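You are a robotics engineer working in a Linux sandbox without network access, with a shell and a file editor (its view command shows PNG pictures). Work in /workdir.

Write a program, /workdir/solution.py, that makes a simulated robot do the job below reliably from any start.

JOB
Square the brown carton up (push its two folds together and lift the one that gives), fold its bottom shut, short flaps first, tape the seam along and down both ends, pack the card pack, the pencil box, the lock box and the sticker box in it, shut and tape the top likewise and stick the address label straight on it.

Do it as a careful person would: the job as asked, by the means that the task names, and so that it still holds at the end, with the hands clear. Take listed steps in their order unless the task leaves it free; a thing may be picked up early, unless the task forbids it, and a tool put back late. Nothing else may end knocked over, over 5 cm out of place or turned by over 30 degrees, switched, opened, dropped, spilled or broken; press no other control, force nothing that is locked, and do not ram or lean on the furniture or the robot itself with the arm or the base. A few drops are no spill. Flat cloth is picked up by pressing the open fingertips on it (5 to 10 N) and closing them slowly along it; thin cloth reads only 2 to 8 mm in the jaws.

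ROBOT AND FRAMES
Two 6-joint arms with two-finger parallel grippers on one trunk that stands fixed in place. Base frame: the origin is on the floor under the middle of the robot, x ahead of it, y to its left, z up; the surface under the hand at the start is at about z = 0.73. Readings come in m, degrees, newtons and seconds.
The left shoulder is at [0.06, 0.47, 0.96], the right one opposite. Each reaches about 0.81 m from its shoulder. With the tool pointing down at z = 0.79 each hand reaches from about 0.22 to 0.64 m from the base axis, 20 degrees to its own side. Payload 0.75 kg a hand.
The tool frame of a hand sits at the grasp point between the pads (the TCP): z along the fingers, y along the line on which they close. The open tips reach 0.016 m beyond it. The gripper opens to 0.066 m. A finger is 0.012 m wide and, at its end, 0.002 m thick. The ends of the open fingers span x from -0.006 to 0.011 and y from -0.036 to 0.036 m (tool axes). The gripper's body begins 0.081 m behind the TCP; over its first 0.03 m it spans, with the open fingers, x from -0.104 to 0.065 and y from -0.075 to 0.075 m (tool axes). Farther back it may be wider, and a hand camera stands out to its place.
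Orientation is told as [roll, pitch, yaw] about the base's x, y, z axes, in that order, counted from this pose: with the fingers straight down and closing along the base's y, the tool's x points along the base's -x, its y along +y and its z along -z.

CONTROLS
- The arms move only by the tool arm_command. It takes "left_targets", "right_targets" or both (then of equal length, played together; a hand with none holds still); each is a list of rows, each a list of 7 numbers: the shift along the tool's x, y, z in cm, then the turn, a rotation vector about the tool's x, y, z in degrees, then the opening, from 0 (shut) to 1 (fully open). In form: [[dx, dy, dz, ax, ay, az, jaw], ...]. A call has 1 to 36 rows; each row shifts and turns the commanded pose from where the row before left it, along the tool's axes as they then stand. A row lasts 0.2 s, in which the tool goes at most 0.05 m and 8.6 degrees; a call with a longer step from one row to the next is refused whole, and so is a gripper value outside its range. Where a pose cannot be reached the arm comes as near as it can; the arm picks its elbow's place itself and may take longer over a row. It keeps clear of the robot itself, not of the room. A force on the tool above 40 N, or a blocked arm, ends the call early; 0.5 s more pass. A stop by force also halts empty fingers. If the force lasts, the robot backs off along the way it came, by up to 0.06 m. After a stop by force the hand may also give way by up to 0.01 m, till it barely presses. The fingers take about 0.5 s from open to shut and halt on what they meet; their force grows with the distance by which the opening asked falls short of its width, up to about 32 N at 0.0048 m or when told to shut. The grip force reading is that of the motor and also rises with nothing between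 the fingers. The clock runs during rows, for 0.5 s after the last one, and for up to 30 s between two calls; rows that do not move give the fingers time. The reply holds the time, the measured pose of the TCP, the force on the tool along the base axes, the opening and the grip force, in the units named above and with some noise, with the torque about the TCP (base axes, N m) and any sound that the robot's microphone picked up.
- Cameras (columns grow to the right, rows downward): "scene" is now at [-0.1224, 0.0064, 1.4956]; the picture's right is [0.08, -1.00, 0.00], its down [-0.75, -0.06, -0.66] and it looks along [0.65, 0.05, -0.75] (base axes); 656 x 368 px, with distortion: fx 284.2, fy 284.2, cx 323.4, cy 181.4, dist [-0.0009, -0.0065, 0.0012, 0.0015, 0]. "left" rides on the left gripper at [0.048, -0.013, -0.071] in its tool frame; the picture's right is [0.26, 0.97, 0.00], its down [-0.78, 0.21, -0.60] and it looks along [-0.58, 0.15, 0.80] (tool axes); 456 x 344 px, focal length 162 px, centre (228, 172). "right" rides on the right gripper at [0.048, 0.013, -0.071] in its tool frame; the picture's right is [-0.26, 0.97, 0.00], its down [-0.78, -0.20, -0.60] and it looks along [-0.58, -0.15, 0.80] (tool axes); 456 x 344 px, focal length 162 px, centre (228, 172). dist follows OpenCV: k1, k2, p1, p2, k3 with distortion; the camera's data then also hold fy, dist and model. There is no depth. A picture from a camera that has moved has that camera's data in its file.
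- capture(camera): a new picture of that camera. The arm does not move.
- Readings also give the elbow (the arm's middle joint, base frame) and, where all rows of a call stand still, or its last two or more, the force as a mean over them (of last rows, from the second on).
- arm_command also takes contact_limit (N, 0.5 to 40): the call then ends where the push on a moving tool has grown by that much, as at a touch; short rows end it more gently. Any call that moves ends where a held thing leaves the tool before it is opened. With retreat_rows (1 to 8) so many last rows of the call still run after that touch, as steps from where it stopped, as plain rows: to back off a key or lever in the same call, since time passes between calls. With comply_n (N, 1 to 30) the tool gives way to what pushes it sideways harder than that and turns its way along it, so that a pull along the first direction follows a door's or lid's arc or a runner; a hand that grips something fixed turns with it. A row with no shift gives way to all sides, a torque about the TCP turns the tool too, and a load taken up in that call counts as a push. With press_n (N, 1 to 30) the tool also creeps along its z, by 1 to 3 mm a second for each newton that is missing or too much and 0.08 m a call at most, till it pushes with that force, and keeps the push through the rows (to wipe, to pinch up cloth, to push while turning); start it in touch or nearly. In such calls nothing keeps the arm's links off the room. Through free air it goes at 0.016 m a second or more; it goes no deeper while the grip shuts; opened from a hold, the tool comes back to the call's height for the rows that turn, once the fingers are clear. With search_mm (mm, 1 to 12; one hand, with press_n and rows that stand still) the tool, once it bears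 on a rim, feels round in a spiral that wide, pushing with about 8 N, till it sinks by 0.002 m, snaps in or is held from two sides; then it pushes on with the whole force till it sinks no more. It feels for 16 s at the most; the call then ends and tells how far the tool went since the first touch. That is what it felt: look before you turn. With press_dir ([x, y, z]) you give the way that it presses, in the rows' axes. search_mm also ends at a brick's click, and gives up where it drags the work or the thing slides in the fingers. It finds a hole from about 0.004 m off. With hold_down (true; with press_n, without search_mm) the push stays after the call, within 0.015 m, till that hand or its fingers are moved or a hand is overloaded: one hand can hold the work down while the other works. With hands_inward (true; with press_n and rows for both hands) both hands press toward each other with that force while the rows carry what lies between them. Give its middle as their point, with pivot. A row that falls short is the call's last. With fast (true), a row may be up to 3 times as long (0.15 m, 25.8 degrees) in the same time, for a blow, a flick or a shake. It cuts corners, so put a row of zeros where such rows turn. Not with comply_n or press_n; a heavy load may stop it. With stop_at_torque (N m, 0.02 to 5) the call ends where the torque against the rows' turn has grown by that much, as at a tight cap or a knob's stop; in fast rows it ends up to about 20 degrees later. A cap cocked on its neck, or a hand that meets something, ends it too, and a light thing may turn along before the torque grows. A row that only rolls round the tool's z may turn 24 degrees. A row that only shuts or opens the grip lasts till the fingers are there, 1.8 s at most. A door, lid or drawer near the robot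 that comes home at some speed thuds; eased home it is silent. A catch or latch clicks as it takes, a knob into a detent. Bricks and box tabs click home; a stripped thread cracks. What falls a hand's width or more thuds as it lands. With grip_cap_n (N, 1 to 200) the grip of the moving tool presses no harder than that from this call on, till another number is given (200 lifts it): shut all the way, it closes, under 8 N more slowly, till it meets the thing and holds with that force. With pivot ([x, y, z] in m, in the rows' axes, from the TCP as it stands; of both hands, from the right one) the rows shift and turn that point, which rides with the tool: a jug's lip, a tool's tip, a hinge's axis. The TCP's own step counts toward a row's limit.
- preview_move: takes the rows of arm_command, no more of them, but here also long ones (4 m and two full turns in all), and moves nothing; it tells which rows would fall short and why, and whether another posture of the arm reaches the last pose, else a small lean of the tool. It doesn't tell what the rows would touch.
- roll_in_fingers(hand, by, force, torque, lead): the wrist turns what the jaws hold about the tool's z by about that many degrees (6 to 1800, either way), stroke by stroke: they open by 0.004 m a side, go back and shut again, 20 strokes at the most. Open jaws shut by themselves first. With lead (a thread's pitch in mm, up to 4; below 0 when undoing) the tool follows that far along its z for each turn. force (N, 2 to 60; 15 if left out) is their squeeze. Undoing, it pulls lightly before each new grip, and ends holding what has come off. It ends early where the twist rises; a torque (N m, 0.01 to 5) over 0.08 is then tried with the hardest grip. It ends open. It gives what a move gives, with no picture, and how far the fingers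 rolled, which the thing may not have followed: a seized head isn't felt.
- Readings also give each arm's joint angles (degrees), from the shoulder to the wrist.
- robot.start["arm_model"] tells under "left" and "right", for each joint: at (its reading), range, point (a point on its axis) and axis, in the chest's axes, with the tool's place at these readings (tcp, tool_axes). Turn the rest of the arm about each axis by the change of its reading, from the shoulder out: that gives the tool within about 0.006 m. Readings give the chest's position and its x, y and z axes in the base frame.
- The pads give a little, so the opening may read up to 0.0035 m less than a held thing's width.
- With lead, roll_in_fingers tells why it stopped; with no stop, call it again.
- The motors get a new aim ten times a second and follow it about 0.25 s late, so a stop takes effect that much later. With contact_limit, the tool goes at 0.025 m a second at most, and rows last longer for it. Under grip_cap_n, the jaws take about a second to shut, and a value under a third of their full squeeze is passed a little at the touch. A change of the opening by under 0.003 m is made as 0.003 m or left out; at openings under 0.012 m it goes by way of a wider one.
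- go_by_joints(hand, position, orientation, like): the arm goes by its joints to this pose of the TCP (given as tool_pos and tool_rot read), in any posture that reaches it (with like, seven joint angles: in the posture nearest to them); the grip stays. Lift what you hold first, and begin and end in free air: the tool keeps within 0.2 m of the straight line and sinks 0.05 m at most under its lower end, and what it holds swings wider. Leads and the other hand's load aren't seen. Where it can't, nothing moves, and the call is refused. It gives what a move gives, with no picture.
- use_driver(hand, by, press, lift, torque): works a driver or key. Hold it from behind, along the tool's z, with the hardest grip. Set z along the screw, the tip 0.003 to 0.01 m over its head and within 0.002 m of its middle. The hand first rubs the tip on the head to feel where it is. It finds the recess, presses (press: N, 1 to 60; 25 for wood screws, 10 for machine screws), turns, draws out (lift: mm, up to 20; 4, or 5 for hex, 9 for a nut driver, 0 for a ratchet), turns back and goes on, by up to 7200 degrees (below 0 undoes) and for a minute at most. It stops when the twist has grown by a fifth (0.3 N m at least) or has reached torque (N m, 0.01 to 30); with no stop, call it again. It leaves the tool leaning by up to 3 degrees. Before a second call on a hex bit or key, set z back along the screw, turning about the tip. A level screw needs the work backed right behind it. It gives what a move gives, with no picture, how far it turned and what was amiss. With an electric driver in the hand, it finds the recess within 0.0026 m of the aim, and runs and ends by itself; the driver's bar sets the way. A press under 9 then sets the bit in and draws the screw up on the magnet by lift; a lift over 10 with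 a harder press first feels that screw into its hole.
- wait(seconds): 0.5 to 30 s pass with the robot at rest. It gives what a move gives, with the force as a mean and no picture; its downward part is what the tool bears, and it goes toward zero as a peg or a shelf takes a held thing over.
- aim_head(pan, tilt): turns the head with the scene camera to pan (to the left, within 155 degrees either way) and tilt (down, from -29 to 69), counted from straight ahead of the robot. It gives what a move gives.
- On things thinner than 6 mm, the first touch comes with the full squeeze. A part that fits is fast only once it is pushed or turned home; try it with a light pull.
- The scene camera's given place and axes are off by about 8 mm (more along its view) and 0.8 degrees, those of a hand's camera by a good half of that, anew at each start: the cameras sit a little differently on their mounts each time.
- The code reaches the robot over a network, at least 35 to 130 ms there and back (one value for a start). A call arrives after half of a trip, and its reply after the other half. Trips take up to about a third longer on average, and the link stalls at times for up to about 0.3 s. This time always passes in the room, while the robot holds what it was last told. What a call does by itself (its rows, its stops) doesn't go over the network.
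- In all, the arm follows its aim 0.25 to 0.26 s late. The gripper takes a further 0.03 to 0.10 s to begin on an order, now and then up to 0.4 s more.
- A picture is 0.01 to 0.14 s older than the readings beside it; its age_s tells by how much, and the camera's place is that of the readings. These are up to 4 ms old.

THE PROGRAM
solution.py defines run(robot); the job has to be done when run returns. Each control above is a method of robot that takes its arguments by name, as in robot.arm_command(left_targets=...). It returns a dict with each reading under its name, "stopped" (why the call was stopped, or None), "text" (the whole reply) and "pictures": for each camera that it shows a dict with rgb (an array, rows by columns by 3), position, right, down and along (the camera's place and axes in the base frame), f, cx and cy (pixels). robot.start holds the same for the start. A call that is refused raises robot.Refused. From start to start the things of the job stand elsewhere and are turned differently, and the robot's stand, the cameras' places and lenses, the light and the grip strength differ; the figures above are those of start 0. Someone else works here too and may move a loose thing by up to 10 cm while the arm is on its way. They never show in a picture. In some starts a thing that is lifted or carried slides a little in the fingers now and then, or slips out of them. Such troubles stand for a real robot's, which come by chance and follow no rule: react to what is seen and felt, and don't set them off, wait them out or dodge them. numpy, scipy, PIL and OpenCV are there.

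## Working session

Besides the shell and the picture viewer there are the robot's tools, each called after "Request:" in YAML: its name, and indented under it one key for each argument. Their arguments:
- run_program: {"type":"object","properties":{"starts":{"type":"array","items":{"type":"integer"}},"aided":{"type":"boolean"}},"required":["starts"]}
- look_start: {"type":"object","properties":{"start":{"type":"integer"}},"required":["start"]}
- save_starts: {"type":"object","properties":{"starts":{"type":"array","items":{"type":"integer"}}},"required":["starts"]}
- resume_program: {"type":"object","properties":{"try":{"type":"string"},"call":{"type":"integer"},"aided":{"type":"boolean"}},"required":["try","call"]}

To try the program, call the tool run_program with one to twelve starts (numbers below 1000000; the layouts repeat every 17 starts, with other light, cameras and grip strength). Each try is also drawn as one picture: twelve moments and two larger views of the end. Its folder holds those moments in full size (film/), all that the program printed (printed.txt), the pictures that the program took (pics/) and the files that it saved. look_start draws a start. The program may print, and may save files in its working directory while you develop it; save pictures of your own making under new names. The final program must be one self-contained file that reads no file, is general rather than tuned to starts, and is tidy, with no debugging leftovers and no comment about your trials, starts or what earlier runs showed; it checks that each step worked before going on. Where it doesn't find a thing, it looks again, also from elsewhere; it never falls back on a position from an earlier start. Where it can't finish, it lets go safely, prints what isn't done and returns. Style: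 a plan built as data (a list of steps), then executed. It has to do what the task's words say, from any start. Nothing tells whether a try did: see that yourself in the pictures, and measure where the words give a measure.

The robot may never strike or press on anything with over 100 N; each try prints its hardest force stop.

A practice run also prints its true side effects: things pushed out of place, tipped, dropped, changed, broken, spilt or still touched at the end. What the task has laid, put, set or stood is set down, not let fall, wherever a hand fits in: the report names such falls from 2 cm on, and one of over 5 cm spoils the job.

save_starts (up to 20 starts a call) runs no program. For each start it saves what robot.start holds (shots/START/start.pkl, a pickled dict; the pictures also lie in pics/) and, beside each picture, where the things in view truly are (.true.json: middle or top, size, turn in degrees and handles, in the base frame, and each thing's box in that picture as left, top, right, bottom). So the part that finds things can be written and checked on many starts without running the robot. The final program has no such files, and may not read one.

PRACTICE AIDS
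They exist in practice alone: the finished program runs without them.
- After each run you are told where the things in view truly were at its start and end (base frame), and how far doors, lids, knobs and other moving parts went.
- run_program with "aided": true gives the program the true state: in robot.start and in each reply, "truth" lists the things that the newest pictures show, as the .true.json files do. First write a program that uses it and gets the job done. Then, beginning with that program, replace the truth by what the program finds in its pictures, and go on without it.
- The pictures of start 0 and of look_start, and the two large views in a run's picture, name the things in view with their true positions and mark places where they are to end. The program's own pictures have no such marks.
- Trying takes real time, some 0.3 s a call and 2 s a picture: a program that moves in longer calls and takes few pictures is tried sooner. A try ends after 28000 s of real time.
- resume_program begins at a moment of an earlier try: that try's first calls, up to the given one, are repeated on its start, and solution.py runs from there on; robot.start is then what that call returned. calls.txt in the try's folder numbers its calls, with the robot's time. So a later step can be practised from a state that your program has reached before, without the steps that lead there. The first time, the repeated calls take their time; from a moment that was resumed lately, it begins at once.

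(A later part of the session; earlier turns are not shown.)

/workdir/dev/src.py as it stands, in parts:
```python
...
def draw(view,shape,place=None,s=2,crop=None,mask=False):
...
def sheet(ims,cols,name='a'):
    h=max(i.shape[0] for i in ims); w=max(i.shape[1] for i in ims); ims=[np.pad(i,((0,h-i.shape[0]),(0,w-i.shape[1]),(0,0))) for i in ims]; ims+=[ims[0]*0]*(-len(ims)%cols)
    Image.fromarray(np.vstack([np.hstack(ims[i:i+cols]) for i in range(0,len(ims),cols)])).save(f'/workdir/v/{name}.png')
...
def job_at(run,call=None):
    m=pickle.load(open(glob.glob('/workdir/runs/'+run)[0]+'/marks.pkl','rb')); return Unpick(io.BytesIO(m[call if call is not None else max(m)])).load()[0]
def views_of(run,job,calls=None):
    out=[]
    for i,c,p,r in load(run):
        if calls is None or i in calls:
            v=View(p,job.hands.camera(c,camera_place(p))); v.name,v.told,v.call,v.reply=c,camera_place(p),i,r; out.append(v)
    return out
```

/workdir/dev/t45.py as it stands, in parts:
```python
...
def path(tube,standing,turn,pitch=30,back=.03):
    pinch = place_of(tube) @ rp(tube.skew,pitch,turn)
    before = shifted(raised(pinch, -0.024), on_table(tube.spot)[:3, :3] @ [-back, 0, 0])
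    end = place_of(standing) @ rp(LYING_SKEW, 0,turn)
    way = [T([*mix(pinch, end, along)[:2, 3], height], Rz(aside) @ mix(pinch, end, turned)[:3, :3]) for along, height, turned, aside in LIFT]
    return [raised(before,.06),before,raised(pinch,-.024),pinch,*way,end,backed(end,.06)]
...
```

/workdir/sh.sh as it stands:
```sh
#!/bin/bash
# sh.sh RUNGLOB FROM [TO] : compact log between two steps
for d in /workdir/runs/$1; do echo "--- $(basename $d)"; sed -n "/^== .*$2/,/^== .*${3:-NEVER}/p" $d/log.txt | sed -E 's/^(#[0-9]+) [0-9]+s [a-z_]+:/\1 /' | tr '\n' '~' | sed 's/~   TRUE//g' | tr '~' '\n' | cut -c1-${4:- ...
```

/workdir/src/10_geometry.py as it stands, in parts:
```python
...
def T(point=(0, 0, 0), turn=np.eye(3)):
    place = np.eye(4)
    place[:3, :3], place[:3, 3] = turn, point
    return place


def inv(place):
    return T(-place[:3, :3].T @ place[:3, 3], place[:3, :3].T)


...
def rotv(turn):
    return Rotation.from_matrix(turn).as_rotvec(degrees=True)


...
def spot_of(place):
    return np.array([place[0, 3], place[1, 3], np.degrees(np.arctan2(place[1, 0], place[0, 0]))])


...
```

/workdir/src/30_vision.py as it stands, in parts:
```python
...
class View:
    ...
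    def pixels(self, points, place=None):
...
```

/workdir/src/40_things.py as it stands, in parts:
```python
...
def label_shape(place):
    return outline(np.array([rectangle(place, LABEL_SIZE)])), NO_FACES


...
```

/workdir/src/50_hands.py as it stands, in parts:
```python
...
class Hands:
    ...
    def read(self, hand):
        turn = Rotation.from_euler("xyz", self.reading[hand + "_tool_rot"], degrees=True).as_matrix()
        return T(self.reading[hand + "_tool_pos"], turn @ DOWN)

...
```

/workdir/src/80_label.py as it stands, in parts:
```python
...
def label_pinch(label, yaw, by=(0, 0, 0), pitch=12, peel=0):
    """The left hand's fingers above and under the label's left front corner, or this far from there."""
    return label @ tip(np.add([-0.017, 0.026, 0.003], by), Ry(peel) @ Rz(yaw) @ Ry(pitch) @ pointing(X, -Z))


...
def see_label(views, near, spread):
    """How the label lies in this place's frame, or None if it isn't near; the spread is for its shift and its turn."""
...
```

```bash
cd /workdir && ./sh.sh '144_start108' 'tape the bottom' 'put the gun back' 230 | sed -n '1,60p' | grep -v "^#2[23][0-9] N" ; grep -n "def gun_at" -B1 -A8 src/60_holds.py; grep -n "def holding" -A6 src/60_holds.py;  grep -n "def hold_down" -A14 src/74_fold.py; sed -n '25,58p' src/40_things.py
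```

```text
--- 144_start108
== 159 [9] tape the bottom
#161 travel r 486,-179,1136 e -1,-1,1 F 0,-0,-0 g 21.9 | 
#165 move r 476,-166,1062 e -1,-1,2 F 5,4,-2 g 21.9 | 
#166 move l 334,-73,911 e 11,-10,45 F 7,-8,22 g 2.1 | 
#167 F14 ask 4.0 f 2.4 g 22.0 est 2,-125,15  
#168 F14 ask 5.0 f 3.0 g 22.4 est 1,-122,10  
#170 F14 ask 6.0 f 7.1 g 23.4 est -1,-129,11 |roller 1,-122,18 t 78 gz 3,-1 c 364,-99,56 rip
#172 F-7 ask 5.2 f 5.6 g 23.6 est -0,-128,-3 |roller -3,-123,5 t 83 gz 2,-0 c 364,-99,56 rip
#174 F14 ask 5.1 f 4.9 g 23.6 est -3,-127,10 |roller -5,-123,18 t 83 gz 4,0 c 364,-98,56 rip
#176 F36 ask 4.9 f 4.8 g 23.6 est -2,-127,33 |roller -7,-123,41 t 80 gz 1,1 c 364,-98,56 rip
#177 move r 469,-161,1122 e -0,-1,-3 F -4,-3,-8 g 21.9 | 
#178 move l 333,-72,912 e 14,-5,40 F 3,-3,18 g 2.9 | 
#182 move r 387,-101,1102 e -2,1,1 F 3,3,-2 g 21.9 | 
#183 T-99 ask 4.0 f 1.3 g 21.9 est -2,-93,62  
#185 T-99 ask 5.0 f 3.2 g 21.9 est 4,-94,57 |roller 1,-96,63 t 58 gz 1,0 c 366,-98,56 rip
#187 T-81 ask 6.0 f 8.2 g 22.0 est 2,-87,55 |roller 1,-94,63 t 54 gz 0,-0 c 366,-98,56 
#189 T-63 ask 6.2 f 9.3 g 22.4 est -0,-73,54 |roller -1,-78,63 t 52 gz 0,0 c 366,-98,56 rip
#191 T-45 ask 4.2 f 6.3 g 22.4 est 2,-44,54 |roller 0,-49,62 t 53 gz 1,-0 c 366,-98,56 rip
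#193 T-27 ask 3.9 f 6.4 g 22.4 est 3,-26,54 |roller 2,-30,62 t 53 gz 1,-0 c 366,-98,56 rip
#194 move l 349,-4,911 e -0,1,-2 F 1,-1,2 g 7.4 | 
#195 move l 350,-3,908 e 9,-8,31 F 1,-4,19 g 2.5 | 
#196 T-9 ask 4.0 f 6.3 g 22.4 est 5,-12,54  
#198 T-9 ask 5.0 f 9.8 g 22.4 est 5,-11,54 |roller 2,-14,62 t 52 gz 1,-0 c 366,-97,56 
#200 T9 ask 4.2 f 6.3 g 22.4 est 4,9,53 |roller 2,5,62 t 52 gz 1,0 c 366,-97,56 rip
#202 T27 ask 3.9 f 6.7 g 22.4 est 7,27,54 |roller 2,27,62 t 51 gz -4,0 c 368,-99,51 rip
#204 T45 ask 3.4 f 5.9 g 22.4 est 8,45,53 |roller 1,44,63 t 48 gz -4,0 c 368,-99,51 rip
#206 T63 ask 3.3 f 5.7 g 22.4 est 6,63,53 |roller 4,59,63 t 45 gz 1,-0 c 366,-97,56 rip
#208 T81 ask 3.4 f 6.1 g 22.4 est 5,82,53 |roller 4,79,62 t 42 gz 1,-0 c 366,-97,56 rip
#210 T99 ask 3.2 f 5.5 g 22.6 est 4,97,56 |roller 4,97,62 t 39 gz 1,-0 c 366,-97,56 rip
#211 move r 138,70,1016 e -3,1,-1 F 0,1,-1 g 21.9 | 
#212 move l 338,-58,914 e 1,1,0 F -1,2,4 g 7.2 | 
#213 move l 337,-57,911 e 8,-9,40 F -2,1,23 g 2.1 | 
#214 move l 336,-57,911 e 15,-9,47 F 1,-1,28 g 0.9 | 
#215 N36 ask 4.0 f 1.1 g 21.9 est 4,132,38  
#216 N36 ask 5.0 f 1.2 g 22.0 est 6,121,31  
#217 N36 ask 6.0 f 2.3 g 23.2 est 8,127,20  
#219 N36 ask 7.0 f 5.7 g 24.1 est 5,127,40 |roller 3,121,47 t 33 gz 2,-0 c 362,-98,56 rip
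#236 move r 173,34,1155 e -1,1,-6 F 0,3,-6 g 22.6 | 
#237 move l 345,-50,967 e 2,1,-6 F -2,1,-4 g 7.4 | 
#238 travel l 348,361,993 e 1,0,-1 F 4,-2,0 g 7.4 |   BBF=90 FBF=90 LW=88 |roller -20,143,139 t 54 gz -8,4 H -50,-25,-7 4,-51,3 M 0.24
   OWN at 366,-95,56 skew -2 flaps 90,90,89,90
== 239 [10] put the gun back
== 286 [9] tape the bottom
82-
83:def gun_at(place, y, z, raise_by, x=0.0):
84-    """The gun's place with its roller's middle there and its handle raised toward the near end."""
85-    turn = np.array([-Y, Z, -X]).T @ Rz(-raise_by)
86-    return place @ T(np.array([x, y, z]) - turn @ ROLLER, turn)
87-
88-
89-def corner_grip(line, hand, roll, pitch, off=0.0):
90-    """Open fingers round an upright edge of the carton; the line's x runs through two such edges."""
91-    end = END[hand]
57:def holding(place, x, y, z=0.0, lean=72):
58-    """The left hand's lower finger on the shut flaps: either steep, on its tip, or flat, on its back. In between, its tip digs in."""
59-    return place @ tip([x, y, LID + z + 0.004 * (lean > 60)], Rz(-90) @ Rx(-lean) @ Ry(-12) @ DOWN, (0, AJAR * WIDE_OPEN / 2, 0.016))
60-
61-
62-def item_grip(turn, pitch, along=0.0, height=0.005):
63-    """The fingers on the long sides of a box, in the box's place."""
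52:def hold_down(job, x, y):
53-    """Lays the left hand's finger on this place of the shut flaps, and presses there."""
54-    hands, place = job.hands, place_of(job.carton)
55-    hands.move({"left": [raised(hands.at("left"), 0.024), holding(place, x, y, 0.02), holding(place, x, y)]}, {"left": AJAR}, step=0.012)
56-    hands.move({"left": pressing("left", holding(place, x, y), -HOLD_DOWN * Z)}, step=0.01)
57-
58-
59-def turn_by_short_flaps(job, goal):
60-    """Squares the carton and takes it to a spot, with a hand on each short flap."""
61-    start = job.carton
62-    pinch_flaps(job, 1, 3)
63-    upright = np.array(start.flaps) * [1, 0, 1, 0]
64-    states = [start._replace(skew=start.skew * (1 - share), flaps=start.flaps + (upright - start.flaps) * share) for share in shares(4)]
65-    states += [states[-1]._replace(spot=start.spot + (goal - start.spot) * share) for share in shares(10)]
66-    job.hands.move({FLAP_HANDS[flap]: [flap_pinch(place_of(state), flap, state.flaps[flap], state.skew)[0] for state in states] for flap in (1, 3)},
FLAT_SIZE, FLAT_MIDDLE = (0.244, 0.36, 0.013), T([0, -0.075, 0])
GUN_HEIGHT, ROLL, ROLL_RADIUS, HUB_RADIUS = 0.029, np.array([0.033, 0.007, 0]), 0.056, 0.038
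HANDLE = T([-0.0905, -0.017, -0.015]), (0.125, 0.022, 0.03)
NO_FACES = np.zeros((0, 4, 3))


def plain(lines):
    return np.tile(lines, (1, 2, 1))


def outline(faces):
    return plain(np.stack([faces, np.roll(faces, -1, axis=1)], 2).reshape(-1, 2, 3))


def joined(shapes):
    return tuple(np.concatenate(part) for part in zip(*shapes))


def rectangle(place, size):
    return app(place, np.array([[1, 1, 0], [-1, 1, 0], [-1, -1, 0], [1, -1, 0]]) * [size[0] / 2, size[1] / 2, 0])


def box_shape(place, size):
    """Edges and faces of a box that stands on the origin of its place."""
    low, high = rectangle(place, size), rectangle(place @ T(size[2] * Z), size)
    after, before = [1, 2, 3, 0], [3, 0, 1, 2]
    edges = [(low, low[after], low[before], high), (high, high[after], high[before], low), (low, high, low[after], low[before])]
    return np.vstack([np.stack(edge, 1) for edge in edges]), np.vstack([[high], np.stack([low, low[after], high[after], high], 1)])


def label_shape(place):
    return outline(np.array([rectangle(place, LABEL_SIZE)])), NO_FACES
```

```bash
cd /workdir && for r in runs/144_*; do echo "$r: $(grep -E '^#[0-9]+ N-?[0-9]+ ' $r/log.txt | awk '{s=$2; z=""; for(i=1;i<=NF;i++) if($i=="|roller"){split($(i+1),a,","); z=a[3]"/t"$(i+3)}; if($NF ~ /rip/) printf "%s:%s(f%s) ", s, z, $6; else if ($6<-1) printf "[neg] "; else printf "."}')"; done
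```

```text
runs/144_start100: ...N36:34/t33(f5.3) N14:12/t36(f3.7) N-7:-11/t39(f4.0) ..N36:29/t35(f4.1) .N14:8/t37(f5.7) N-7:-4/t38(f6.1) 
runs/144_start101: 
runs/144_start102: ..N36:29/t34(f4.2) ...N-7:3/t36(f7.2) ..N36:27/t34(f4.2) .N14:6/t38(f6.2) N-7:-1/t37(f7.9) 
runs/144_start103: ...N36:31/t35(f3.8) ..N14:10/t38(f9.9) .....N36:28/t34(f4.1) N14:8/t37(f4.5) N-7:-13/t40(f4.5) 
runs/144_start104: ..N36:33/t34(f7.2) N14:15/t35(f3.0) .....N36:27/t35(f3.7) N14:6/t38(f3.4) N-7:-13/t40(f3.3) 
runs/144_start105: ..N36:25/t35(f4.4) N14:5/t38(f3.4) .....N36:27/t34(f3.6) ..N-7:5/t36(f6.3) 
runs/144_start106: ..N36:34/t32(f4.0) .N14:9/t36(f6.5) ....N36:34/t30(f1.6) N14:11/t35(f3.1) N-7:-10/t37(f4.3) 
runs/144_start107: ..N36:32/t33(f3.6) .N14:8/t37(f5.0) .....N36:32/t32(f3.9) ..N-7:-8/t38(f4.3) 
runs/144_start108: ...N36:47/t33(f5.7) [neg] [neg] [neg] [neg] [neg] [neg] [neg] [neg] [neg] [neg] [neg] [neg] [neg] [neg] [neg] [neg] ..N36:27/t36(f4.2) ...N-7:6/t34(f6.1) ...N36:43/t33(f7.9) N14:28/t33(f3.4) N-7:6/t34(f3.1) 
runs/144_start97: ..N36:30/t34(f6.5) ..N14:9/t37(f5.3) .....N36:26/t34(f7.1) ...N-7:2/t36(f7.4) 
runs/144_start98: ..N36:31/t34(f5.7) N14:13/t36(f2.8) N-7:-6/t38(f3.6) ..N36:26/t35(f4.1) N14:5/t39(f4.8) N-7:-6/t40(f4.7) 
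runs/144_start99: ...N36:38/t35(f6.9) N14:26/t34(f5.6) N-7:2/t36(f3.3) ..N36:28/t34(f5.6) ...N-7:5/t35(f4.2) 
```

```bash
cd /workdir && cat > dev/t53.py <<'E'
import re,glob,sys,numpy as np
for f in sorted(glob.glob('/workdir/runs/'+sys.argv[1]+'/log.txt')):
    txt=open(f).read()
    for part in re.split(r'== \d+ \[\d+\] tape the',txt)[1:]:
        part=part.split('\n== ')[0]
        rows=re.findall(r'#\d+ ([FTN])(-?\d+) ask \S+ f (\S+) g (\S+) est (\S+) \|roller (\S+) t (\d+).*rip',part)
        P=lambda s:np.array(list(map(float,s.split(','))))
        top=[P(r[4])[2]-62.5 for r in rows if r[0]=='T' and int(r[1])>0]
        near=[(int(r[1]),int(P(r[4])[2]),int(P(r[5])[2]-P(r[4])[2])) for r in rows if r[0]=='N']
        far=[(int(r[1]),int(P(r[4])[2]),int(P(r[5])[2]-P(r[4])[2])) for r in rows if r[0]=='F']
        if top: print(f.split('/')[-2][4:],'top off %.1f'%np.median(top),'near',near,'far',far)
E
python3 dev/t53.py '144_*'
```

```text
start100 top off -5.0 near [(36, 37, -3), (14, 13, -1), (-7, -15, 4)] far [(14, 12, 8), (-7, -4, 9), (14, 10, 8), (36, 34, 8)]
start100 top off -6.5 near [(36, 30, -1), (14, 8, 0), (-7, -4, 0)] far [(14, 9, 9), (-7, -5, 9), (14, 9, 9), (36, 34, 9)]
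start102 top off -5.5 near [(36, 29, 0), (-7, -2, 5)] far [(14, 11, 9), (-7, -3, 9), (14, 10, 7), (36, 32, 8)]
start102 top off -6.5 near [(36, 26, 1), (14, 5, 1), (-7, -1, 0)] far [(14, 10, 9), (-7, -4, 9), (14, 9, 8), (36, 33, 7)]
start103 top off -5.0 near [(36, 32, -1), (14, 8, 2)] far [(14, 14, 11), (-7, -1, 10), (14, 10, 10), (36, 34, 9)]
start103 top off -6.5 near [(36, 34, -6), (14, 14, -6), (-7, -9, -4)] far [(14, 11, 10), (-7, -6, 10), (14, 6, 10), (36, 33, 9)]
start104 top off -6.5 near [(36, 32, 1), (14, 15, 0)] far [(14, 11, 8), (-7, -1, 8), (14, 11, 7), (36, 33, 7)]
start104 top off -8.5 near [(36, 32, -5), (14, 14, -8), (-7, -9, -4)] far [(14, 10, 10), (-7, -3, 10), (14, 6, 10), (36, 33, 8)]
start105 top off -7.0 near [(36, 32, -7), (14, 6, -1)] far [(14, 11, 9), (-7, -4, 9), (14, 8, 9), (36, 31, 10)]
start105 top off -6.5 near [(36, 29, -2), (-7, 2, 3)] far [(14, 14, 10), (-7, -5, 10), (14, 10, 9), (36, 33, 9)]
start106 top off -7.5 near [(36, 33, 1), (14, 7, 2)] far [(14, 11, 8), (-7, -5, 7), (14, 9, 8), (36, 34, 8)]
start106 top off -7.5 near [(36, 32, 2), (14, 12, -1), (-7, -9, -1)] far [(14, 10, 9), (-7, -5, 8), (14, 10, 9), (36, 34, 8)]
start107 top off -8.5 near [(36, 31, 1), (14, 7, 1)] far [(14, 12, 10), (-7, -5, 10), (14, 8, 9), (36, 32, 9)]
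start107 top off -8.0 near [(36, 32, 0), (-7, -11, 3)] far [(14, 10, 11), (-7, -4, 10), (14, 7, 11), (36, 34, 10)]
start108 top off -9.5 near [(36, 40, 7)] far [(14, 11, 7), (-7, -3, 8), (14, 10, 8), (36, 33, 8)]
start108 top off -8.5 near [(36, 21, 6), (-7, -2, 8)] far [(14, 13, 6), (-7, -3, 7), (14, 9, 8), (36, 33, 7)]
start108 top off -11.5 near [(36, 35, 8), (14, 21, 7), (-7, 0, 6)] far [(14, 11, 6), (-7, -4, 7), (14, 11, 7), (36, 33, 6)]
start97 top off -6.5 near [(36, 33, -3), (14, 8, 1)] far [(14, 11, 10), (-7, -2, 8), (14, 9, 7), (36, 32, 8)]
start97 top off -7.5 near [(36, 29, -3), (-7, -2, 4)] far [(14, 8, 9), (-7, -4, 9), (14, 7, 9), (36, 33, 7)]
start98 top off -7.5 near [(36, 31, 0), (14, 12, 1), (-7, -13, 7)] far [(14, 11, 9), (-7, -4, 10), (14, 12, 9), (36, 32, 9)]
start98 top off -8.5 near [(36, 31, -5), (14, 9, -4), (-7, -8, 2)] far [(14, 8, 10), (-7, -6, 10), (14, 8, 9), (36, 34, 8)]
start99 top off -6.5 near [(36, 33, 5), (14, 22, 4), (-7, -2, 4)] far [(14, 12, 8), (-7, -1, 8), (14, 10, 8), (36, 33, 7)]
start99 top off -7.5 near [(36, 27, 1), (-7, 1, 4)] far [(14, 10, 9), (-7, -6, 8), (14, 9, 8), (36, 33, 8)]
```

```bash
cd /workdir && cat src/80_label.py; ./sh.sh '144_start100' 'take the label' NEVER 250
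```

```text
# ---------------------------------------------------------------- the label

LABEL_GOAL = T([0.031, 0, LID], Rz(-90))
PEEL = ((0.003, 0, 0.012, 12), (0.009, -0.002, 0.02, 25), (0.017, -0.006, 0.028, 36), (0.025, -0.012, 0.04, 40), (0.03, -0.02, 0.065, 40))


def label_pinch(label, yaw, by=(0, 0, 0), pitch=12, peel=0):
    """The left hand's fingers above and under the label's left front corner, or this far from there."""
    return label @ tip(np.add([-0.017, 0.026, 0.003], by), Ry(peel) @ Rz(yaw) @ Ry(pitch) @ pointing(X, -Z))


def peeling(label, yaw):
    """The poses in which the hand looks at the label, comes up to it, pinches it, and peels it off its backing."""
    coming = [label_pinch(label, yaw, (-0.053, 0.01, 0.037), 25), label_pinch(label, yaw, (-0.028, 0, 0)), label_pinch(label, yaw)]
    return coming + [label_pinch(label, yaw, by, peel=peel) for *by, peel in PEEL]


def laying(goal, yaw, height):
    return label_pinch(goal, yaw, (0.1 * height, 0, height - 0.003), 30)


def best_yaw(job, label):
    """The way to come at the label that leaves the hand the most room, at the feeder and on the carton."""
    hands, goal = job.hands, place_of(job.carton) @ LABEL_GOAL

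    def room(yaw):
        way = [laying(goal, yaw, height) for height in (0.07, 0.035, 0)]
        at_feeder = [hands.clearance("left", peeling(label, yaw + doubt), 0.5, ["feeder"]) for doubt in (-7, 0, 7)]
        return min(0.035, *at_feeder, hands.clearance("left", way, 0, ["carton"]))

    return max(range(-20, -91, -5), key=lambda yaw: room(yaw) - 0.00005 * abs(yaw + 50))


def see_label(views, near, spread):
    """How the label lies in this place's frame, or None if it isn't near; the spread is for its shift and its turn."""
    place = lambda values: nudged(T(), values)
    white = [view.painted(WHITE) for view in views]
    whiteness = lambda fit: max(view.share(image, [rectangle(near @ place(fit.values), LABEL_SIZE)]) for view, image in zip(views, white))
    fits = [Fit(views, lambda values: label_shape(near @ place(values)), [x, y, 0, 0, 0, 0], spread)
            for x in (0, -0.012, 0.012) for y in (0, -0.01, 0.01)]
    best = max(fits, key=lambda fit: fit.score + whiteness(fit))
    return place(best.values) if best.score > 0.4 and whiteness(best) > 0.35 else None


def take_label(job):
    hands = job.hands
    if job.label_yaw is not None:
        return
    hands.rest()
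    feeder = on_table(job.look_for("feeder"))
    label = feeder @ T([-LABEL_AHEAD, 0, LABEL_HEIGHT])
    yaw = best_yaw(job, label)
    hands.travel({"left": peeling(label, yaw)[0]}, {"left": 0.5})
    view = hands.view("left")
    view.uncover(box_points(feeder, FEEDER_SIZE, 1))
    seen = see_label([view], label, (0.008, 0.008, 0.003, 0.3, 0.3, 5))
    if seen is None:
        raise Trouble("the label is not on its feeder")
    _, before, pinch, *peel = peeling(label @ seen, yaw)
    hands.move({"left": before}, step=0.012)
    hands.settle("left", within=0.0015)
    hands.move({"left": pinch}, step=0.008)
    hands.grip({"left": 0})
    hands.move({"left": peel}, step=0.004, turn=4)
    job.label_yaw = yaw


def stick_label(job):
    """The left hand lays the label on the lid, and lets go once the right hand holds it down."""
    hands, yaw = job.hands, job.label_yaw
    if yaw is None:
        return
    goal = lambda: place_of(job.carton) @ LABEL_GOAL
    dab = lambda x, y, z: goal() @ tip([x, y, z], Rz(110) @ Ry(-25) @ DOWN)
    hands.travel({"left": laying(goal(), yaw, 0.07), "right": shifted(dab(0, 0, 0.11), -0.09 * goal()[:3, 1])}, {"right": 1})
    views = [hands.view(name) for name in ("scene", "right")]
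    seen = see_label(views, hands.at("left") @ inv(label_pinch(T(), yaw)), (0.004, 0.004, 0.005, 10, 10, 6))
    if seen is None:
        job.label_yaw = None
        raise Trouble("the label is not in the hand")
    if not job.fit_carton(views, flaps=0.5):
        raise Trouble("the carton is not where it was")
    aim = goal() @ inv(raised(on_table(spot_of(seen)), -TABLE))
    hands.move({"left": laying(aim, yaw, 0.035)}, step=0.012)
    hands.settle("left")
    hands.move({"left": laying(aim, yaw, 0.005)}, step=0.005)
    hands.move({"right": [dab(0.006, -0.006, 0.04), dab(0.006, -0.006, 0.005), pressing("right", dab(0.006, -0.006, 0), -8 * Z)]}, {"right": 0}, step=0.012)
    hands.grip({"left": 0.15})
    job.label_yaw = None
    hands.move({"left": [backed(laying(aim, yaw, 0.005), 0.015), backed(laying(aim, yaw, 0.007), 0.05)]}, step=0.005)
    hands.rest("left")


def rub_label(job):
    """Presses the label on all over, and sees that it lies straight."""
    hands = job.hands
    hands.move({"right": raised(hands.at("right"), 0.05)}, step=0.015)
    hands.rest()
    for rubbed in (False, True):
        views = [hands.view(name) for name in ("scene", *SIDE)]
        job.fit_carton(views, flaps=0.5)
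        goal = place_of(job.carton) @ LABEL_GOAL
        seen = see_label(views, goal, (0.01, 0.01, 0.002, 1, 1, 10))
        if seen is None:
            raise Trouble("the label is not on the carton")
        if not rubbed:
            dab = lambda x, y, z: goal @ tip(app(seen, [x, y, 0]) * [1, 1, 0] + z * Z, Rz(110) @ Ry(-25) @ DOWN)
            hands.travel({"right": dab(0, 0, 0.04)}, {"right": 0})
            for x, y in ((-0.018, -0.026), (-0.018, 0.024), (0.018, 0.024), (0.018, -0.026), (0, 0)):
                hands.move({"right": [raised(hands.at("right"), 0.016), dab(x, y, 0.012), dab(x, y, 0), pressing("right", dab(x, y, 0), -8 * Z)]}, step=0.01)
            hands.move({"right": dab(0, 0, 0.05)}, step=0.015)
            hands.rest()
    if abs(spot_of(seen)[2]) > 10:
        raise Trouble("the label lies askew")

--- 144_start100
== 576 [25] take the label
#578 travel l 451,62,853 e 1,2,-0 F -3,4,2 g 33.3 | 
#580 move l 468,61,814 e 2,3,0 F -4,2,4 g 33.3 | 
#581 settle l 467,58,815 e 2,0,0 F -3,2,3 g 33.3 | 
#582 settle l 466,57,814 e -0,-1,-0 F -3,2,3 g 33.3 | 
#583 move l 495,60,814 e 1,1,-0 F -5,3,3 g 33.3 | 
#584 grip l 493,58,811 e -1,-0,-4 F -7,4,2 g 0.0 | 
#585 move l 529,40,876 e 1,2,-7 F 0,0,-3 g 0.0 | 
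   LABEL {'centre': [0.548, -0.007, 0.847], 'yaw': -99.0, 'tilt': 52}  BTF=90 FTF=90 LTF=90 LW=88 RTF=90 at 360,-100,777 yaw 56
   OWN at 359,-96,57 skew 1 flaps 90,90,90,90
== 586 [26] stick the label on
#587 travel l 384,-27,899 e 1,3,-7 F 5,-5,-2 g 0.0 | r 321,-150,952 e -4,3,-0 F -3,-3,-1 g 65.8 | 
#590 move l 383,-16,871 e 4,3,0 F -0,-1,2 g 0.0 | 
#591 settle l 379,-17,869 e 0,2,-2 F -4,5,2 g 0.0 | 
#592 settle l 379,-19,870 e 0,0,-1 F -5,4,2 g 0.0 | 
#593 move l 375,-17,841 e -1,0,0 F -1,2,4 g 0.0 | 
#594 move r 369,-86,841 e 0,7,14 F -2,-6,20 g 0.0 | 
#595 grip l 376,-17,840 e -0,1,-1 F 2,-1,2 g 10.0 | 
#596 move l 381,26,862 e -1,1,-6 F 5,-5,-3 g 10.0 | 
#597 travel l 350,363,993 e 3,2,-1 F 4,-1,1 g 10.0 | 
   LABEL {'centre': [0.376, -0.071, 0.826], 'yaw': -131.0, 'tilt': 0}  BTF=90 FTF=90 LTF=90 LW=88 RTF=90 at 360,-100,777 yaw 56
   OWN at 357,-98,57 skew 1 flaps 90,90,90,90
== 598 [27] rub the label down
#599 move r 367,-84,887 e -3,2,-3 F 2,-1,-3 g 0.0 | 
#600 travel r 346,-357,993 e -1,4,-1 F 5,2,2 g 0.0 | 
#604 travel r 369,-70,882 e -5,4,-1 F -4,-4,0 g 0.0 | 
#605 move r 339,-81,841 e 2,8,13 F -2,-3,17 g 0.0 | 
#606 move r 369,-41,841 e -0,10,16 F -1,0,16 g 0.0 | 
#607 move r 399,-64,841 e 2,9,15 F -2,0,15 g 0.0 | 
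#608 move r 367,-104,841 e 2,7,13 F -1,-0,16 g 0.0 | 
#609 move r 371,-73,841 e 3,8,14 F -2,-2,16 g 0.0 | 
#610 move r 369,-72,888 e -4,2,-4 F -0,0,-3 g 0.0 | 
#611 travel r 346,-357,994 e -1,3,0 F 5,1,1 g 0.0 | 
   LABEL {'centre': [0.374, -0.072, 0.825], 'yaw': -131.0, 'tilt': 0}  BTF=90 FTF=90 LTF=90 LW=88 RTF=90 at 359,-101,777 yaw 56
   OWN at 355,-98,57 skew 5 flaps 91,90,90,90
The job is done.
real 1554
```

```bash
cd /workdir && cat > dev/t54.py <<'E'
import re,glob,sys,numpy as np
E=[]
for f in sorted(sum((glob.glob('/workdir/runs/'+g+'/log.txt') for g in sys.argv[1:]),[])):
    txt=open(f).read()
    L=re.findall(r"LABEL \{'centre': \[(.*?)\], 'yaw': (\S+), 'tilt': (\d+)\}.* at (\S+) yaw (-?\d+)\n\s+OWN at (\S+) skew (-?\d+)",txt)
    if len(L)>=3 and 'job is done' in txt:
        c,yaw,tilt,at,cy,own,sk=L[-1]
        e=(float(yaw)-float(cy)+90)%180-90
        c=np.array(list(map(float,c.split(','))))*1000-np.array(list(map(float,at.split(','))))
        a=np.radians(float(cy)); R=np.array([[np.cos(a),np.sin(a)],[-np.sin(a),np.cos(a)]])
        print(f.split('/')[-2],'err',e,'own yaw err',float(L[-3][5].split(',')[2])-float(L[-3][4]),'held',L[-3][1],L[-3][2],'pos',(R@c[:2]).round()); E.append(e)
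print(np.mean(E),np.std(E),len(E))
E
python3 dev/t54.py '144_*' '128_*' '121_*' '115_*' '135_*'; cat dev/src.py | head -60
```

```text
nan nan 0
import glob as _g
for _f in sorted(_g.glob('/workdir/src/*.py')): exec(compile(open(_f).read(),_f,'exec'))
import pickle,json,glob,os,sys,time
np.set_printoptions(precision=3,suppress=True,linewidth=190)
def read(r,h): return T(r[h+'_tool_pos'],Rotation.from_euler('xyz',r[h+'_tool_rot'],degrees=True).as_matrix()@DOWN)
from PIL import Image
def load(run):
    """list of (call, camera, picture, reply)"""
    d=glob.glob('/workdir/runs/'+run)[0]; out=[]; last={}; J={}
    for f in sorted(glob.glob(d+'/pics/*.json')): J[f]=json.load(open(f))
    used=set()
    for i,(n,k,r) in enumerate(x for x in pickle.load(open(d+"/log.pkl","rb")) if x[0]!='joints'):
        last=r={**last,**r}
        for c,p in r['pictures'].items():
            f=[x for x,j in J.items() if x not in used and x.endswith(c+'.json') and np.allclose(j['position'],p['position'],atol=1e-4) and abs(j.get('age_s',0)-p.get('age_s',0))<1e-4]
            if f: used.add(f[0]); out.append((i,c,dict(p,rgb=np.array(Image.open(f[0].replace('.json','.png')).convert('RGB'))),r))
    return out
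def draw(view,shape,place=None,s=2,crop=None,mask=False):
    im=view.rgb.copy()
    if mask: im[view.free<.5]=(im[view.free<.5]*.5+[0,0,90]).astype(np.uint8)
    im=cv2.resize(im,None,fx=s,fy=s,interpolation=cv2.INTER_CUBIC); P=Pieces(view,shape,place)
    if len(P.edge):
        P.nearest_edges()
        for e,f,t,h in zip(P.ends,P.found,P.trust,P.hidden[:,4]):
            a,b=((e+.5)*s-.5)*16; a,b=a*.75+b*.25,a*.25+b*.75
            cv2.line(im,tuple(a.astype(int)),tuple(b.astype(int)),(0,120,255) if h else (0,255,0) if t>.4 and abs(f)<1.5 else (255,0,0),1,cv2.LINE_AA,4)
    if crop: im=im[int(crop[1]*s):int(crop[3]*s),int(crop[0]*s):int(crop[2]*s)]
    return im
def sheet(ims,cols,name='a'):
    h=max(i.shape[0] for i in ims); w=max(i.shape[1] for i in ims); ims=[np.pad(i,((0,h-i.shape[0]),(0,w-i.shape[1]),(0,0))) for i in ims]; ims+=[ims[0]*0]*(-len(ims)%cols)
    Image.fromarray(np.vstack([np.hstack(ims[i:i+cols]) for i in range(0,len(ims),cols)])).save(f'/workdir/v/{name}.png')
SURVEYS={int(d.split('start')[1])%17:os.path.basename(d) for d in sorted(glob.glob('/workdir/runs/071_*'))+sorted(glob.glob('/workdir/runs/07[23]_*'))}
def truth_of(L):
    tr={}
    for i,c,p,r in L:
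        for t in r.get('truth',[]): tr[t['name']]=t
    return tr
def true_spots(tr):
    o={n:np.array([*tr[n]['centre'][:2],tr[n]['yaw']]) for n in ITEMS}
    c=tr['brown carton inside']; o['flat']=np.array([*(np.array(c['top'])+Rz(c['yaw']+90)@[.04,0,0])[:2],c['yaw']+90])
    o['gun']=np.array([*tr['red tape gun']['centre'][:2],tr['red tape gun']['yaw']]); t=tr['label feeder']; o['feeder']=np.array([*t['centre'][:2],t['yaw']+90]); return o
def miss(n,a,b):
    d=np.array(a)-b; d[2]=wrap(d[2],90 if n=='sticker box' else 180 if n in ITEMS else 360); return d*[1000,1000,1]
import io
class Unpick(pickle.Unpickler):
    def persistent_load(s,n): return globals()[n]
def job_at(run,call=None):
    m=pickle.load(open(glob.glob('/workdir/runs/'+run)[0]+'/marks.pkl','rb')); return Unpick(io.BytesIO(m[call if call is not None else max(m)])).load()[0]
def views_of(run,job,calls=None):
    out=[]
    for i,c,p,r in load(run):
        if calls is None or i in calls:
            v=View(p,job.hands.camera(c,camera_place(p))); v.name,v.told,v.call,v.reply=c,camera_place(p),i,r; out.append(v)
    return out
numpy/_core/fromnumeric.py:3860: RuntimeWarning: Mean of empty slice.
  return _methods._mean(a, axis=axis, dtype=dtype,
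numpy/_core/_methods.py:144: RuntimeWarning: invalid value encountered in scalar divide
  ret = ret.dtype.type(ret / rcount)
numpy/_core/_methods.py:222: RuntimeWarning: Degrees of freedom <= 0 for slice
  ret = _var(a, axis=axis, dtype=dtype, out=out, ddof=ddof,
numpy/_core/_methods.py:180: RuntimeWarning: invalid value encountered in divide
  arrmean = um.true_divide(arrmean, div, out=arrmean,
numpy/_core/_methods.py:214: RuntimeWarning: invalid value encountered in scalar divide
  ret = ret.dtype.type(ret / rcount)
```

```bash
cd /workdir && cat > dev/t54.py <<'E'
import re,glob,sys,numpy as np
E=[]
for f in sorted(sum((glob.glob('/workdir/runs/'+g+'/log.txt') for g in sys.argv[1:]),[])):
    txt=open(f).read()
    L=re.findall(r"LABEL \{'centre': \[(.*?)\], 'yaw': (\S+), 'tilt': (\d+)\}.* at (\S+) yaw (-?\d+)\s+OWN at (\S+) skew (-?\d+)",txt)
    if len(L)>=3 and 'job is done' in txt:
        c,yaw,tilt,at,cy,own,sk=L[-1]
        e=(float(yaw)-float(cy)+90)%180-90
        c=np.array(list(map(float,c.split(','))))*1000-np.array(list(map(float,at.split(','))))
        a=np.radians(float(cy)); R=np.array([[np.cos(a),np.sin(a)],[-np.sin(a),np.cos(a)]])
        print(f.split('/')[-2],'err',e,'own yaw err',float(L[-3][5].split(',')[2])-float(L[-3][4]),'held',L[-3][1],L[-3][2],'pos',(R@c[:2]).round()); E.append(e)
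    else: print(f,len(L))
print(np.mean(E),np.std(E),len(E))
E
python3 dev/t54.py '144_*' '128_*' '121_*' '115_*' '135_*' 2>&1 | head -70; grep -a "LABEL" runs/144_start100/log.txt | head -1 | cat -A | cut -c1-200
```

```text
numpy/_core/fromnumeric.py:3860: RuntimeWarning: Mean of empty slice.
  return _methods._mean(a, axis=axis, dtype=dtype,
numpy/_core/_methods.py:144: RuntimeWarning: invalid value encountered in scalar divide
  ret = ret.dtype.type(ret / rcount)
numpy/_core/_methods.py:222: RuntimeWarning: Degrees of freedom <= 0 for slice
  ret = _var(a, axis=axis, dtype=dtype, out=out, ddof=ddof,
numpy/_core/_methods.py:180: RuntimeWarning: invalid value encountered in divide
  arrmean = um.true_divide(arrmean, div, out=arrmean,
numpy/_core/_methods.py:214: RuntimeWarning: invalid value encountered in scalar divide
  ret = ret.dtype.type(ret / rcount)
/workdir/runs/115_start47/log.txt 0
/workdir/runs/115_start48/log.txt 0
/workdir/runs/115_start49/log.txt 0
/workdir/runs/115_start50/log.txt 0
/workdir/runs/115_start51/log.txt 0
/workdir/runs/115_start52/log.txt 0
/workdir/runs/115_start54/log.txt 0
/workdir/runs/115_start55/log.txt 0
/workdir/runs/115_start56/log.txt 0
/workdir/runs/115_start57/log.txt 0
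/workdir/runs/115_start60/log.txt 0
/workdir/runs/115_start61/log.txt 0
/workdir/runs/121_start52/log.txt 0
/workdir/runs/121_start53/log.txt 0
/workdir/runs/121_start54/log.txt 0
/workdir/runs/121_start55/log.txt 0
/workdir/runs/121_start57/log.txt 0
/workdir/runs/121_start58/log.txt 0
/workdir/runs/121_start59/log.txt 0
/workdir/runs/121_start60/log.txt 0
/workdir/runs/121_start61/log.txt 0
/workdir/runs/121_start62/log.txt 0
/workdir/runs/121_start63/log.txt 0
/workdir/runs/121_start65/log.txt 0
/workdir/runs/128_start55/log.txt 0
/workdir/runs/128_start61/log.txt 0
/workdir/runs/128_start64/log.txt 0
/workdir/runs/128_start66/log.txt 0
/workdir/runs/128_start67/log.txt 0
/workdir/runs/128_start68/log.txt 0
/workdir/runs/128_start69/log.txt 0
/workdir/runs/128_start70/log.txt 0
/workdir/runs/128_start71/log.txt 0
/workdir/runs/128_start73/log.txt 0
/workdir/runs/128_start74/log.txt 0
/workdir/runs/128_start75/log.txt 0
/workdir/runs/135_start85/log.txt 0
/workdir/runs/135_start86/log.txt 0
/workdir/runs/135_start88/log.txt 0
/workdir/runs/135_start90/log.txt 0
/workdir/runs/135_start91/log.txt 0
/workdir/runs/144_start100/log.txt 0
/workdir/runs/144_start101/log.txt 0
/workdir/runs/144_start102/log.txt 0
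/workdir/runs/144_start103/log.txt 0
/workdir/runs/144_start104/log.txt 0
/workdir/runs/144_start105/log.txt 0
/workdir/runs/144_start106/log.txt 0
/workdir/runs/144_start107/log.txt 0
/workdir/runs/144_start108/log.txt 0
/workdir/runs/144_start97/log.txt 0
/workdir/runs/144_start98/log.txt 0
/workdir/runs/144_start99/log.txt 0
nan nan 0
   LABEL {'centre': [0.548, -0.007, 0.847], 'yaw': -99.0, 'tilt': 52}$
```

```bash
cd /workdir && sed -i 's/\\}\.\* at (\\S+) yaw (-?\\d+)\\s+OWN/\\}\\s+.* at (\\S+) yaw (-?\\d+).*\\s+OWN/; s/    else: print(f,len(L))//' dev/t54.py; python3 dev/t54.py '144_*' '128_*' '121_*' '115_*' '135_*' 2>&1 | head -70
```

```text
115_start47 err 1.0 own yaw err 0.0 held -76.0 49 pos [37.  0.]
115_start48 err -3.0 own yaw err -1.0 held -97.0 53 pos [32. -3.]
115_start49 err -1.0 own yaw err 0.0 held -97.0 52 pos [34.  2.]
115_start50 err -2.0 own yaw err -1.0 held -111.0 53 pos [31.  3.]
115_start51 err 1.0 own yaw err -1.0 held -87.0 51 pos [37.  2.]
115_start56 err -3.0 own yaw err 0.0 held -97.0 53 pos [32.  4.]
121_start52 err -2.0 own yaw err 0.0 held -84.0 51 pos [30.  3.]
121_start53 err 0.0 own yaw err 0.0 held -102.0 53 pos [37.  0.]
121_start57 err 0.0 own yaw err -1.0 held -69.0 47 pos [37. -2.]
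121_start59 err -1.0 own yaw err -2.0 held -96.0 53 pos [33. -3.]
121_start62 err -2.0 own yaw err 0.0 held -100.0 53 pos [33.  1.]
128_start61 err 1.0 own yaw err -1.0 held -90.0 51 pos [36.  3.]
128_start64 err 0.0 own yaw err 0.0 held -76.0 47 pos [38. -3.]
128_start66 err 1.0 own yaw err 0.0 held -97.0 51 pos [34.  3.]
128_start67 err 0.0 own yaw err -1.0 held -111.0 53 pos [37.  1.]
128_start68 err 2.0 own yaw err -1.0 held -87.0 49 pos [34.  2.]
128_start70 err -3.0 own yaw err 0.0 held -104.0 52 pos [31.  3.]
128_start71 err 3.0 own yaw err -2.0 held -80.0 51 pos [35.  4.]
128_start73 err 0.0 own yaw err 0.0 held -98.0 54 pos [32. -1.]
128_start74 err 1.0 own yaw err -1.0 held -67.0 48 pos [38. -3.]
128_start75 err -2.0 own yaw err 0.0 held -97.0 52 pos [29.  5.]
135_start85 err 0.0 own yaw err -1.0 held -88.0 49 pos [35.  0.]
135_start86 err 0.0 own yaw err -1.0 held -80.0 51 pos [37.  4.]
135_start90 err -2.0 own yaw err 1.0 held -97.0 52 pos [39.  3.]
144_start100 err -7.0 own yaw err 1.0 held -99.0 52 pos [32.  4.]
144_start102 err 3.0 own yaw err -2.0 held -87.0 49 pos [37.  2.]
144_start103 err -3.0 own yaw err -1.0 held -83.0 51 pos [35.  7.]
144_start104 err -3.0 own yaw err 0.0 held -104.0 52 pos [36.  1.]
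144_start105 err 2.0 own yaw err 0.0 held -81.0 49 pos [37.  4.]
144_start106 err -2.0 own yaw err 1.0 held -98.0 52 pos [32.  1.]
144_start107 err -1.0 own yaw err 0.0 held -98.0 52 pos [34.  3.]
144_start108 err -2.0 own yaw err 0.0 held -68.0 49 pos [31. -0.]
144_start97 err -1.0 own yaw err -3.0 held -99.0 53 pos [32.  4.]
144_start98 err 0.0 own yaw err 0.0 held -75.0 48 pos [30.  2.]
144_start99 err 1.0 own yaw err -1.0 held -97.0 53 pos [37.  2.]
-0.6857142857142857 2.01099021197346 35
```

```bash
cd /workdir && cat > dev/t55.py <<'E'
import sys,re; sys.path.insert(0,'/workdir/dev')
from src import *
ims=[]
for d in sorted(sum((glob.glob('/workdir/runs/'+g) for g in sys.argv[1:]),[])):
    run=os.path.basename(d); txt=open(d+'/log.txt').read()
    m=re.findall(r'== (?:CALL )?(\d+) \[26\] stick',txt)
    if not m or 'job is done' not in txt: continue
    c=int(m[-1]); job=job_at(run,c); V=[v for v in views_of(run,job,range(c,c+6))]
    k=[i for i,v in enumerate(V) if v.name=='right'][0]; V=V[k-1:k+1]; r=V[1].reply; job.hands.reading=r
    near=job.hands.at('left')@inv(label_pinch(T(),job.label_yaw))
    seen=see_label(V,near,(0.004,0.004,0.005,10,10,6))
    tr=[t for t in r['truth'] if t['name']=='address label']
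    L=re.findall(r"LABEL \{'centre': \[(.*?)\], 'yaw': (\S+), 'tilt': (\d+)\}\s+.* at (\S+) yaw (-?\d+)",txt); e=(float(L[-1][1])-float(L[-1][4])+90)%180-90
    one=[see_label([v],near,(0.004,0.004,0.005,10,10,6)) for v in V]
    print(run,'err',e,'yaw',job.label_yaw,'seen',(seen[:3,3]*1000).round(),rotv(seen[:3,:3]).round(1),'spot',spot_of(seen)[2].round(1),'alone',[o is not None and spot_of(o)[2].round(1) for o in one],'abs',spot_of(near@seen)[2].round(1),tr and (tr[0]['yaw'],tr[0]['tilt']))
    if len(ims)<8:
        for v in V:
            p=v.pixels((near@seen)[:3,3]); h=45 if v.name=='scene' else 90
            ims.append(draw(v,label_shape(near@seen),s=180/h,crop=(max(0,p[0]-h),max(0,p[1]-h),p[0]+h,p[1]+h)))
sheet(ims,4)
E
python3 dev/t55.py '144_*' 2>&1 | tail -20
```

```text
144_start100 err -7.0 yaw -60 seen [ 9. -7.  1.] [12.4 16.4  3.3] spot 5.2 alone [np.float64(-0.0), np.float64(-0.0)] abs -22.5 (-128.0, 36)
144_start102 err 3.0 yaw -80 seen [ 5. -3. -5.] [13.8  2.8  1. ] spot 1.3 alone [np.float64(-0.0), np.float64(1.1)] abs -32.4 (-126.0, 34)
144_start103 err -3.0 yaw -65 seen [ 9. -2. -3.] [12.7  8.5  1.7] spot 2.6 alone [np.float64(0.0), np.float64(2.4)] abs -24.6 (-123.0, 36)
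144_start104 err -3.0 yaw -55 seen [10. -2. -5.] [ 6.5 10.   0.9] spot 1.5 alone [np.float64(-0.0), np.float64(0.2)] abs -35.0 (-135.0, 36)
144_start105 err 2.0 yaw -75 seen [ 6. -7. -8.] [ 6.6  1.5 -0.3] spot -0.2 alone [np.float64(-1.3), np.float64(-0.2)] abs -43.2 (-136.0, 36)
144_start106 err -2.0 yaw -50 seen [ 6. -6. -6.] [10.2  6.8 -0.5] spot 0.1 alone [np.float64(-1.1), np.float64(-0.6)] abs -31.7 (-130.0, 35)
144_start107 err -1.0 yaw -55 seen [ 9. -5. -5.] [13.8  7.6  0.2] spot 1.1 alone [np.float64(-0.0), np.float64(0.0)] abs -31.1 (-129.0, 36)
144_start108 err -2.0 yaw -80 seen [ 2. -6. -3.] [16.1  0.9  3.8] spot 3.9 alone [np.float64(-0.3), np.float64(3.2)] abs -31.1 (-125.0, 35)
144_start97 err -1.0 yaw -50 seen [ 7. -3. -7.] [ 5.3  7.6 -0.9] spot -0.6 alone [np.float64(-0.1), np.float64(-0.5)] abs -32.6 (-129.0, 36)
144_start98 err 0.0 yaw -80 seen [12. -3. -5.] [15.7  1.   0.9] spot 1.0 alone [np.float64(-0.0), np.float64(1.2)] abs -32.4 (-123.0, 36)
144_start99 err 1.0 yaw -50 seen [ 2. -8. -4.] [9.2 9.5 1.4] spot 2.1 alone [np.float64(-0.1), np.float64(1.4)] abs -34.3 (-134.0, 36)
```

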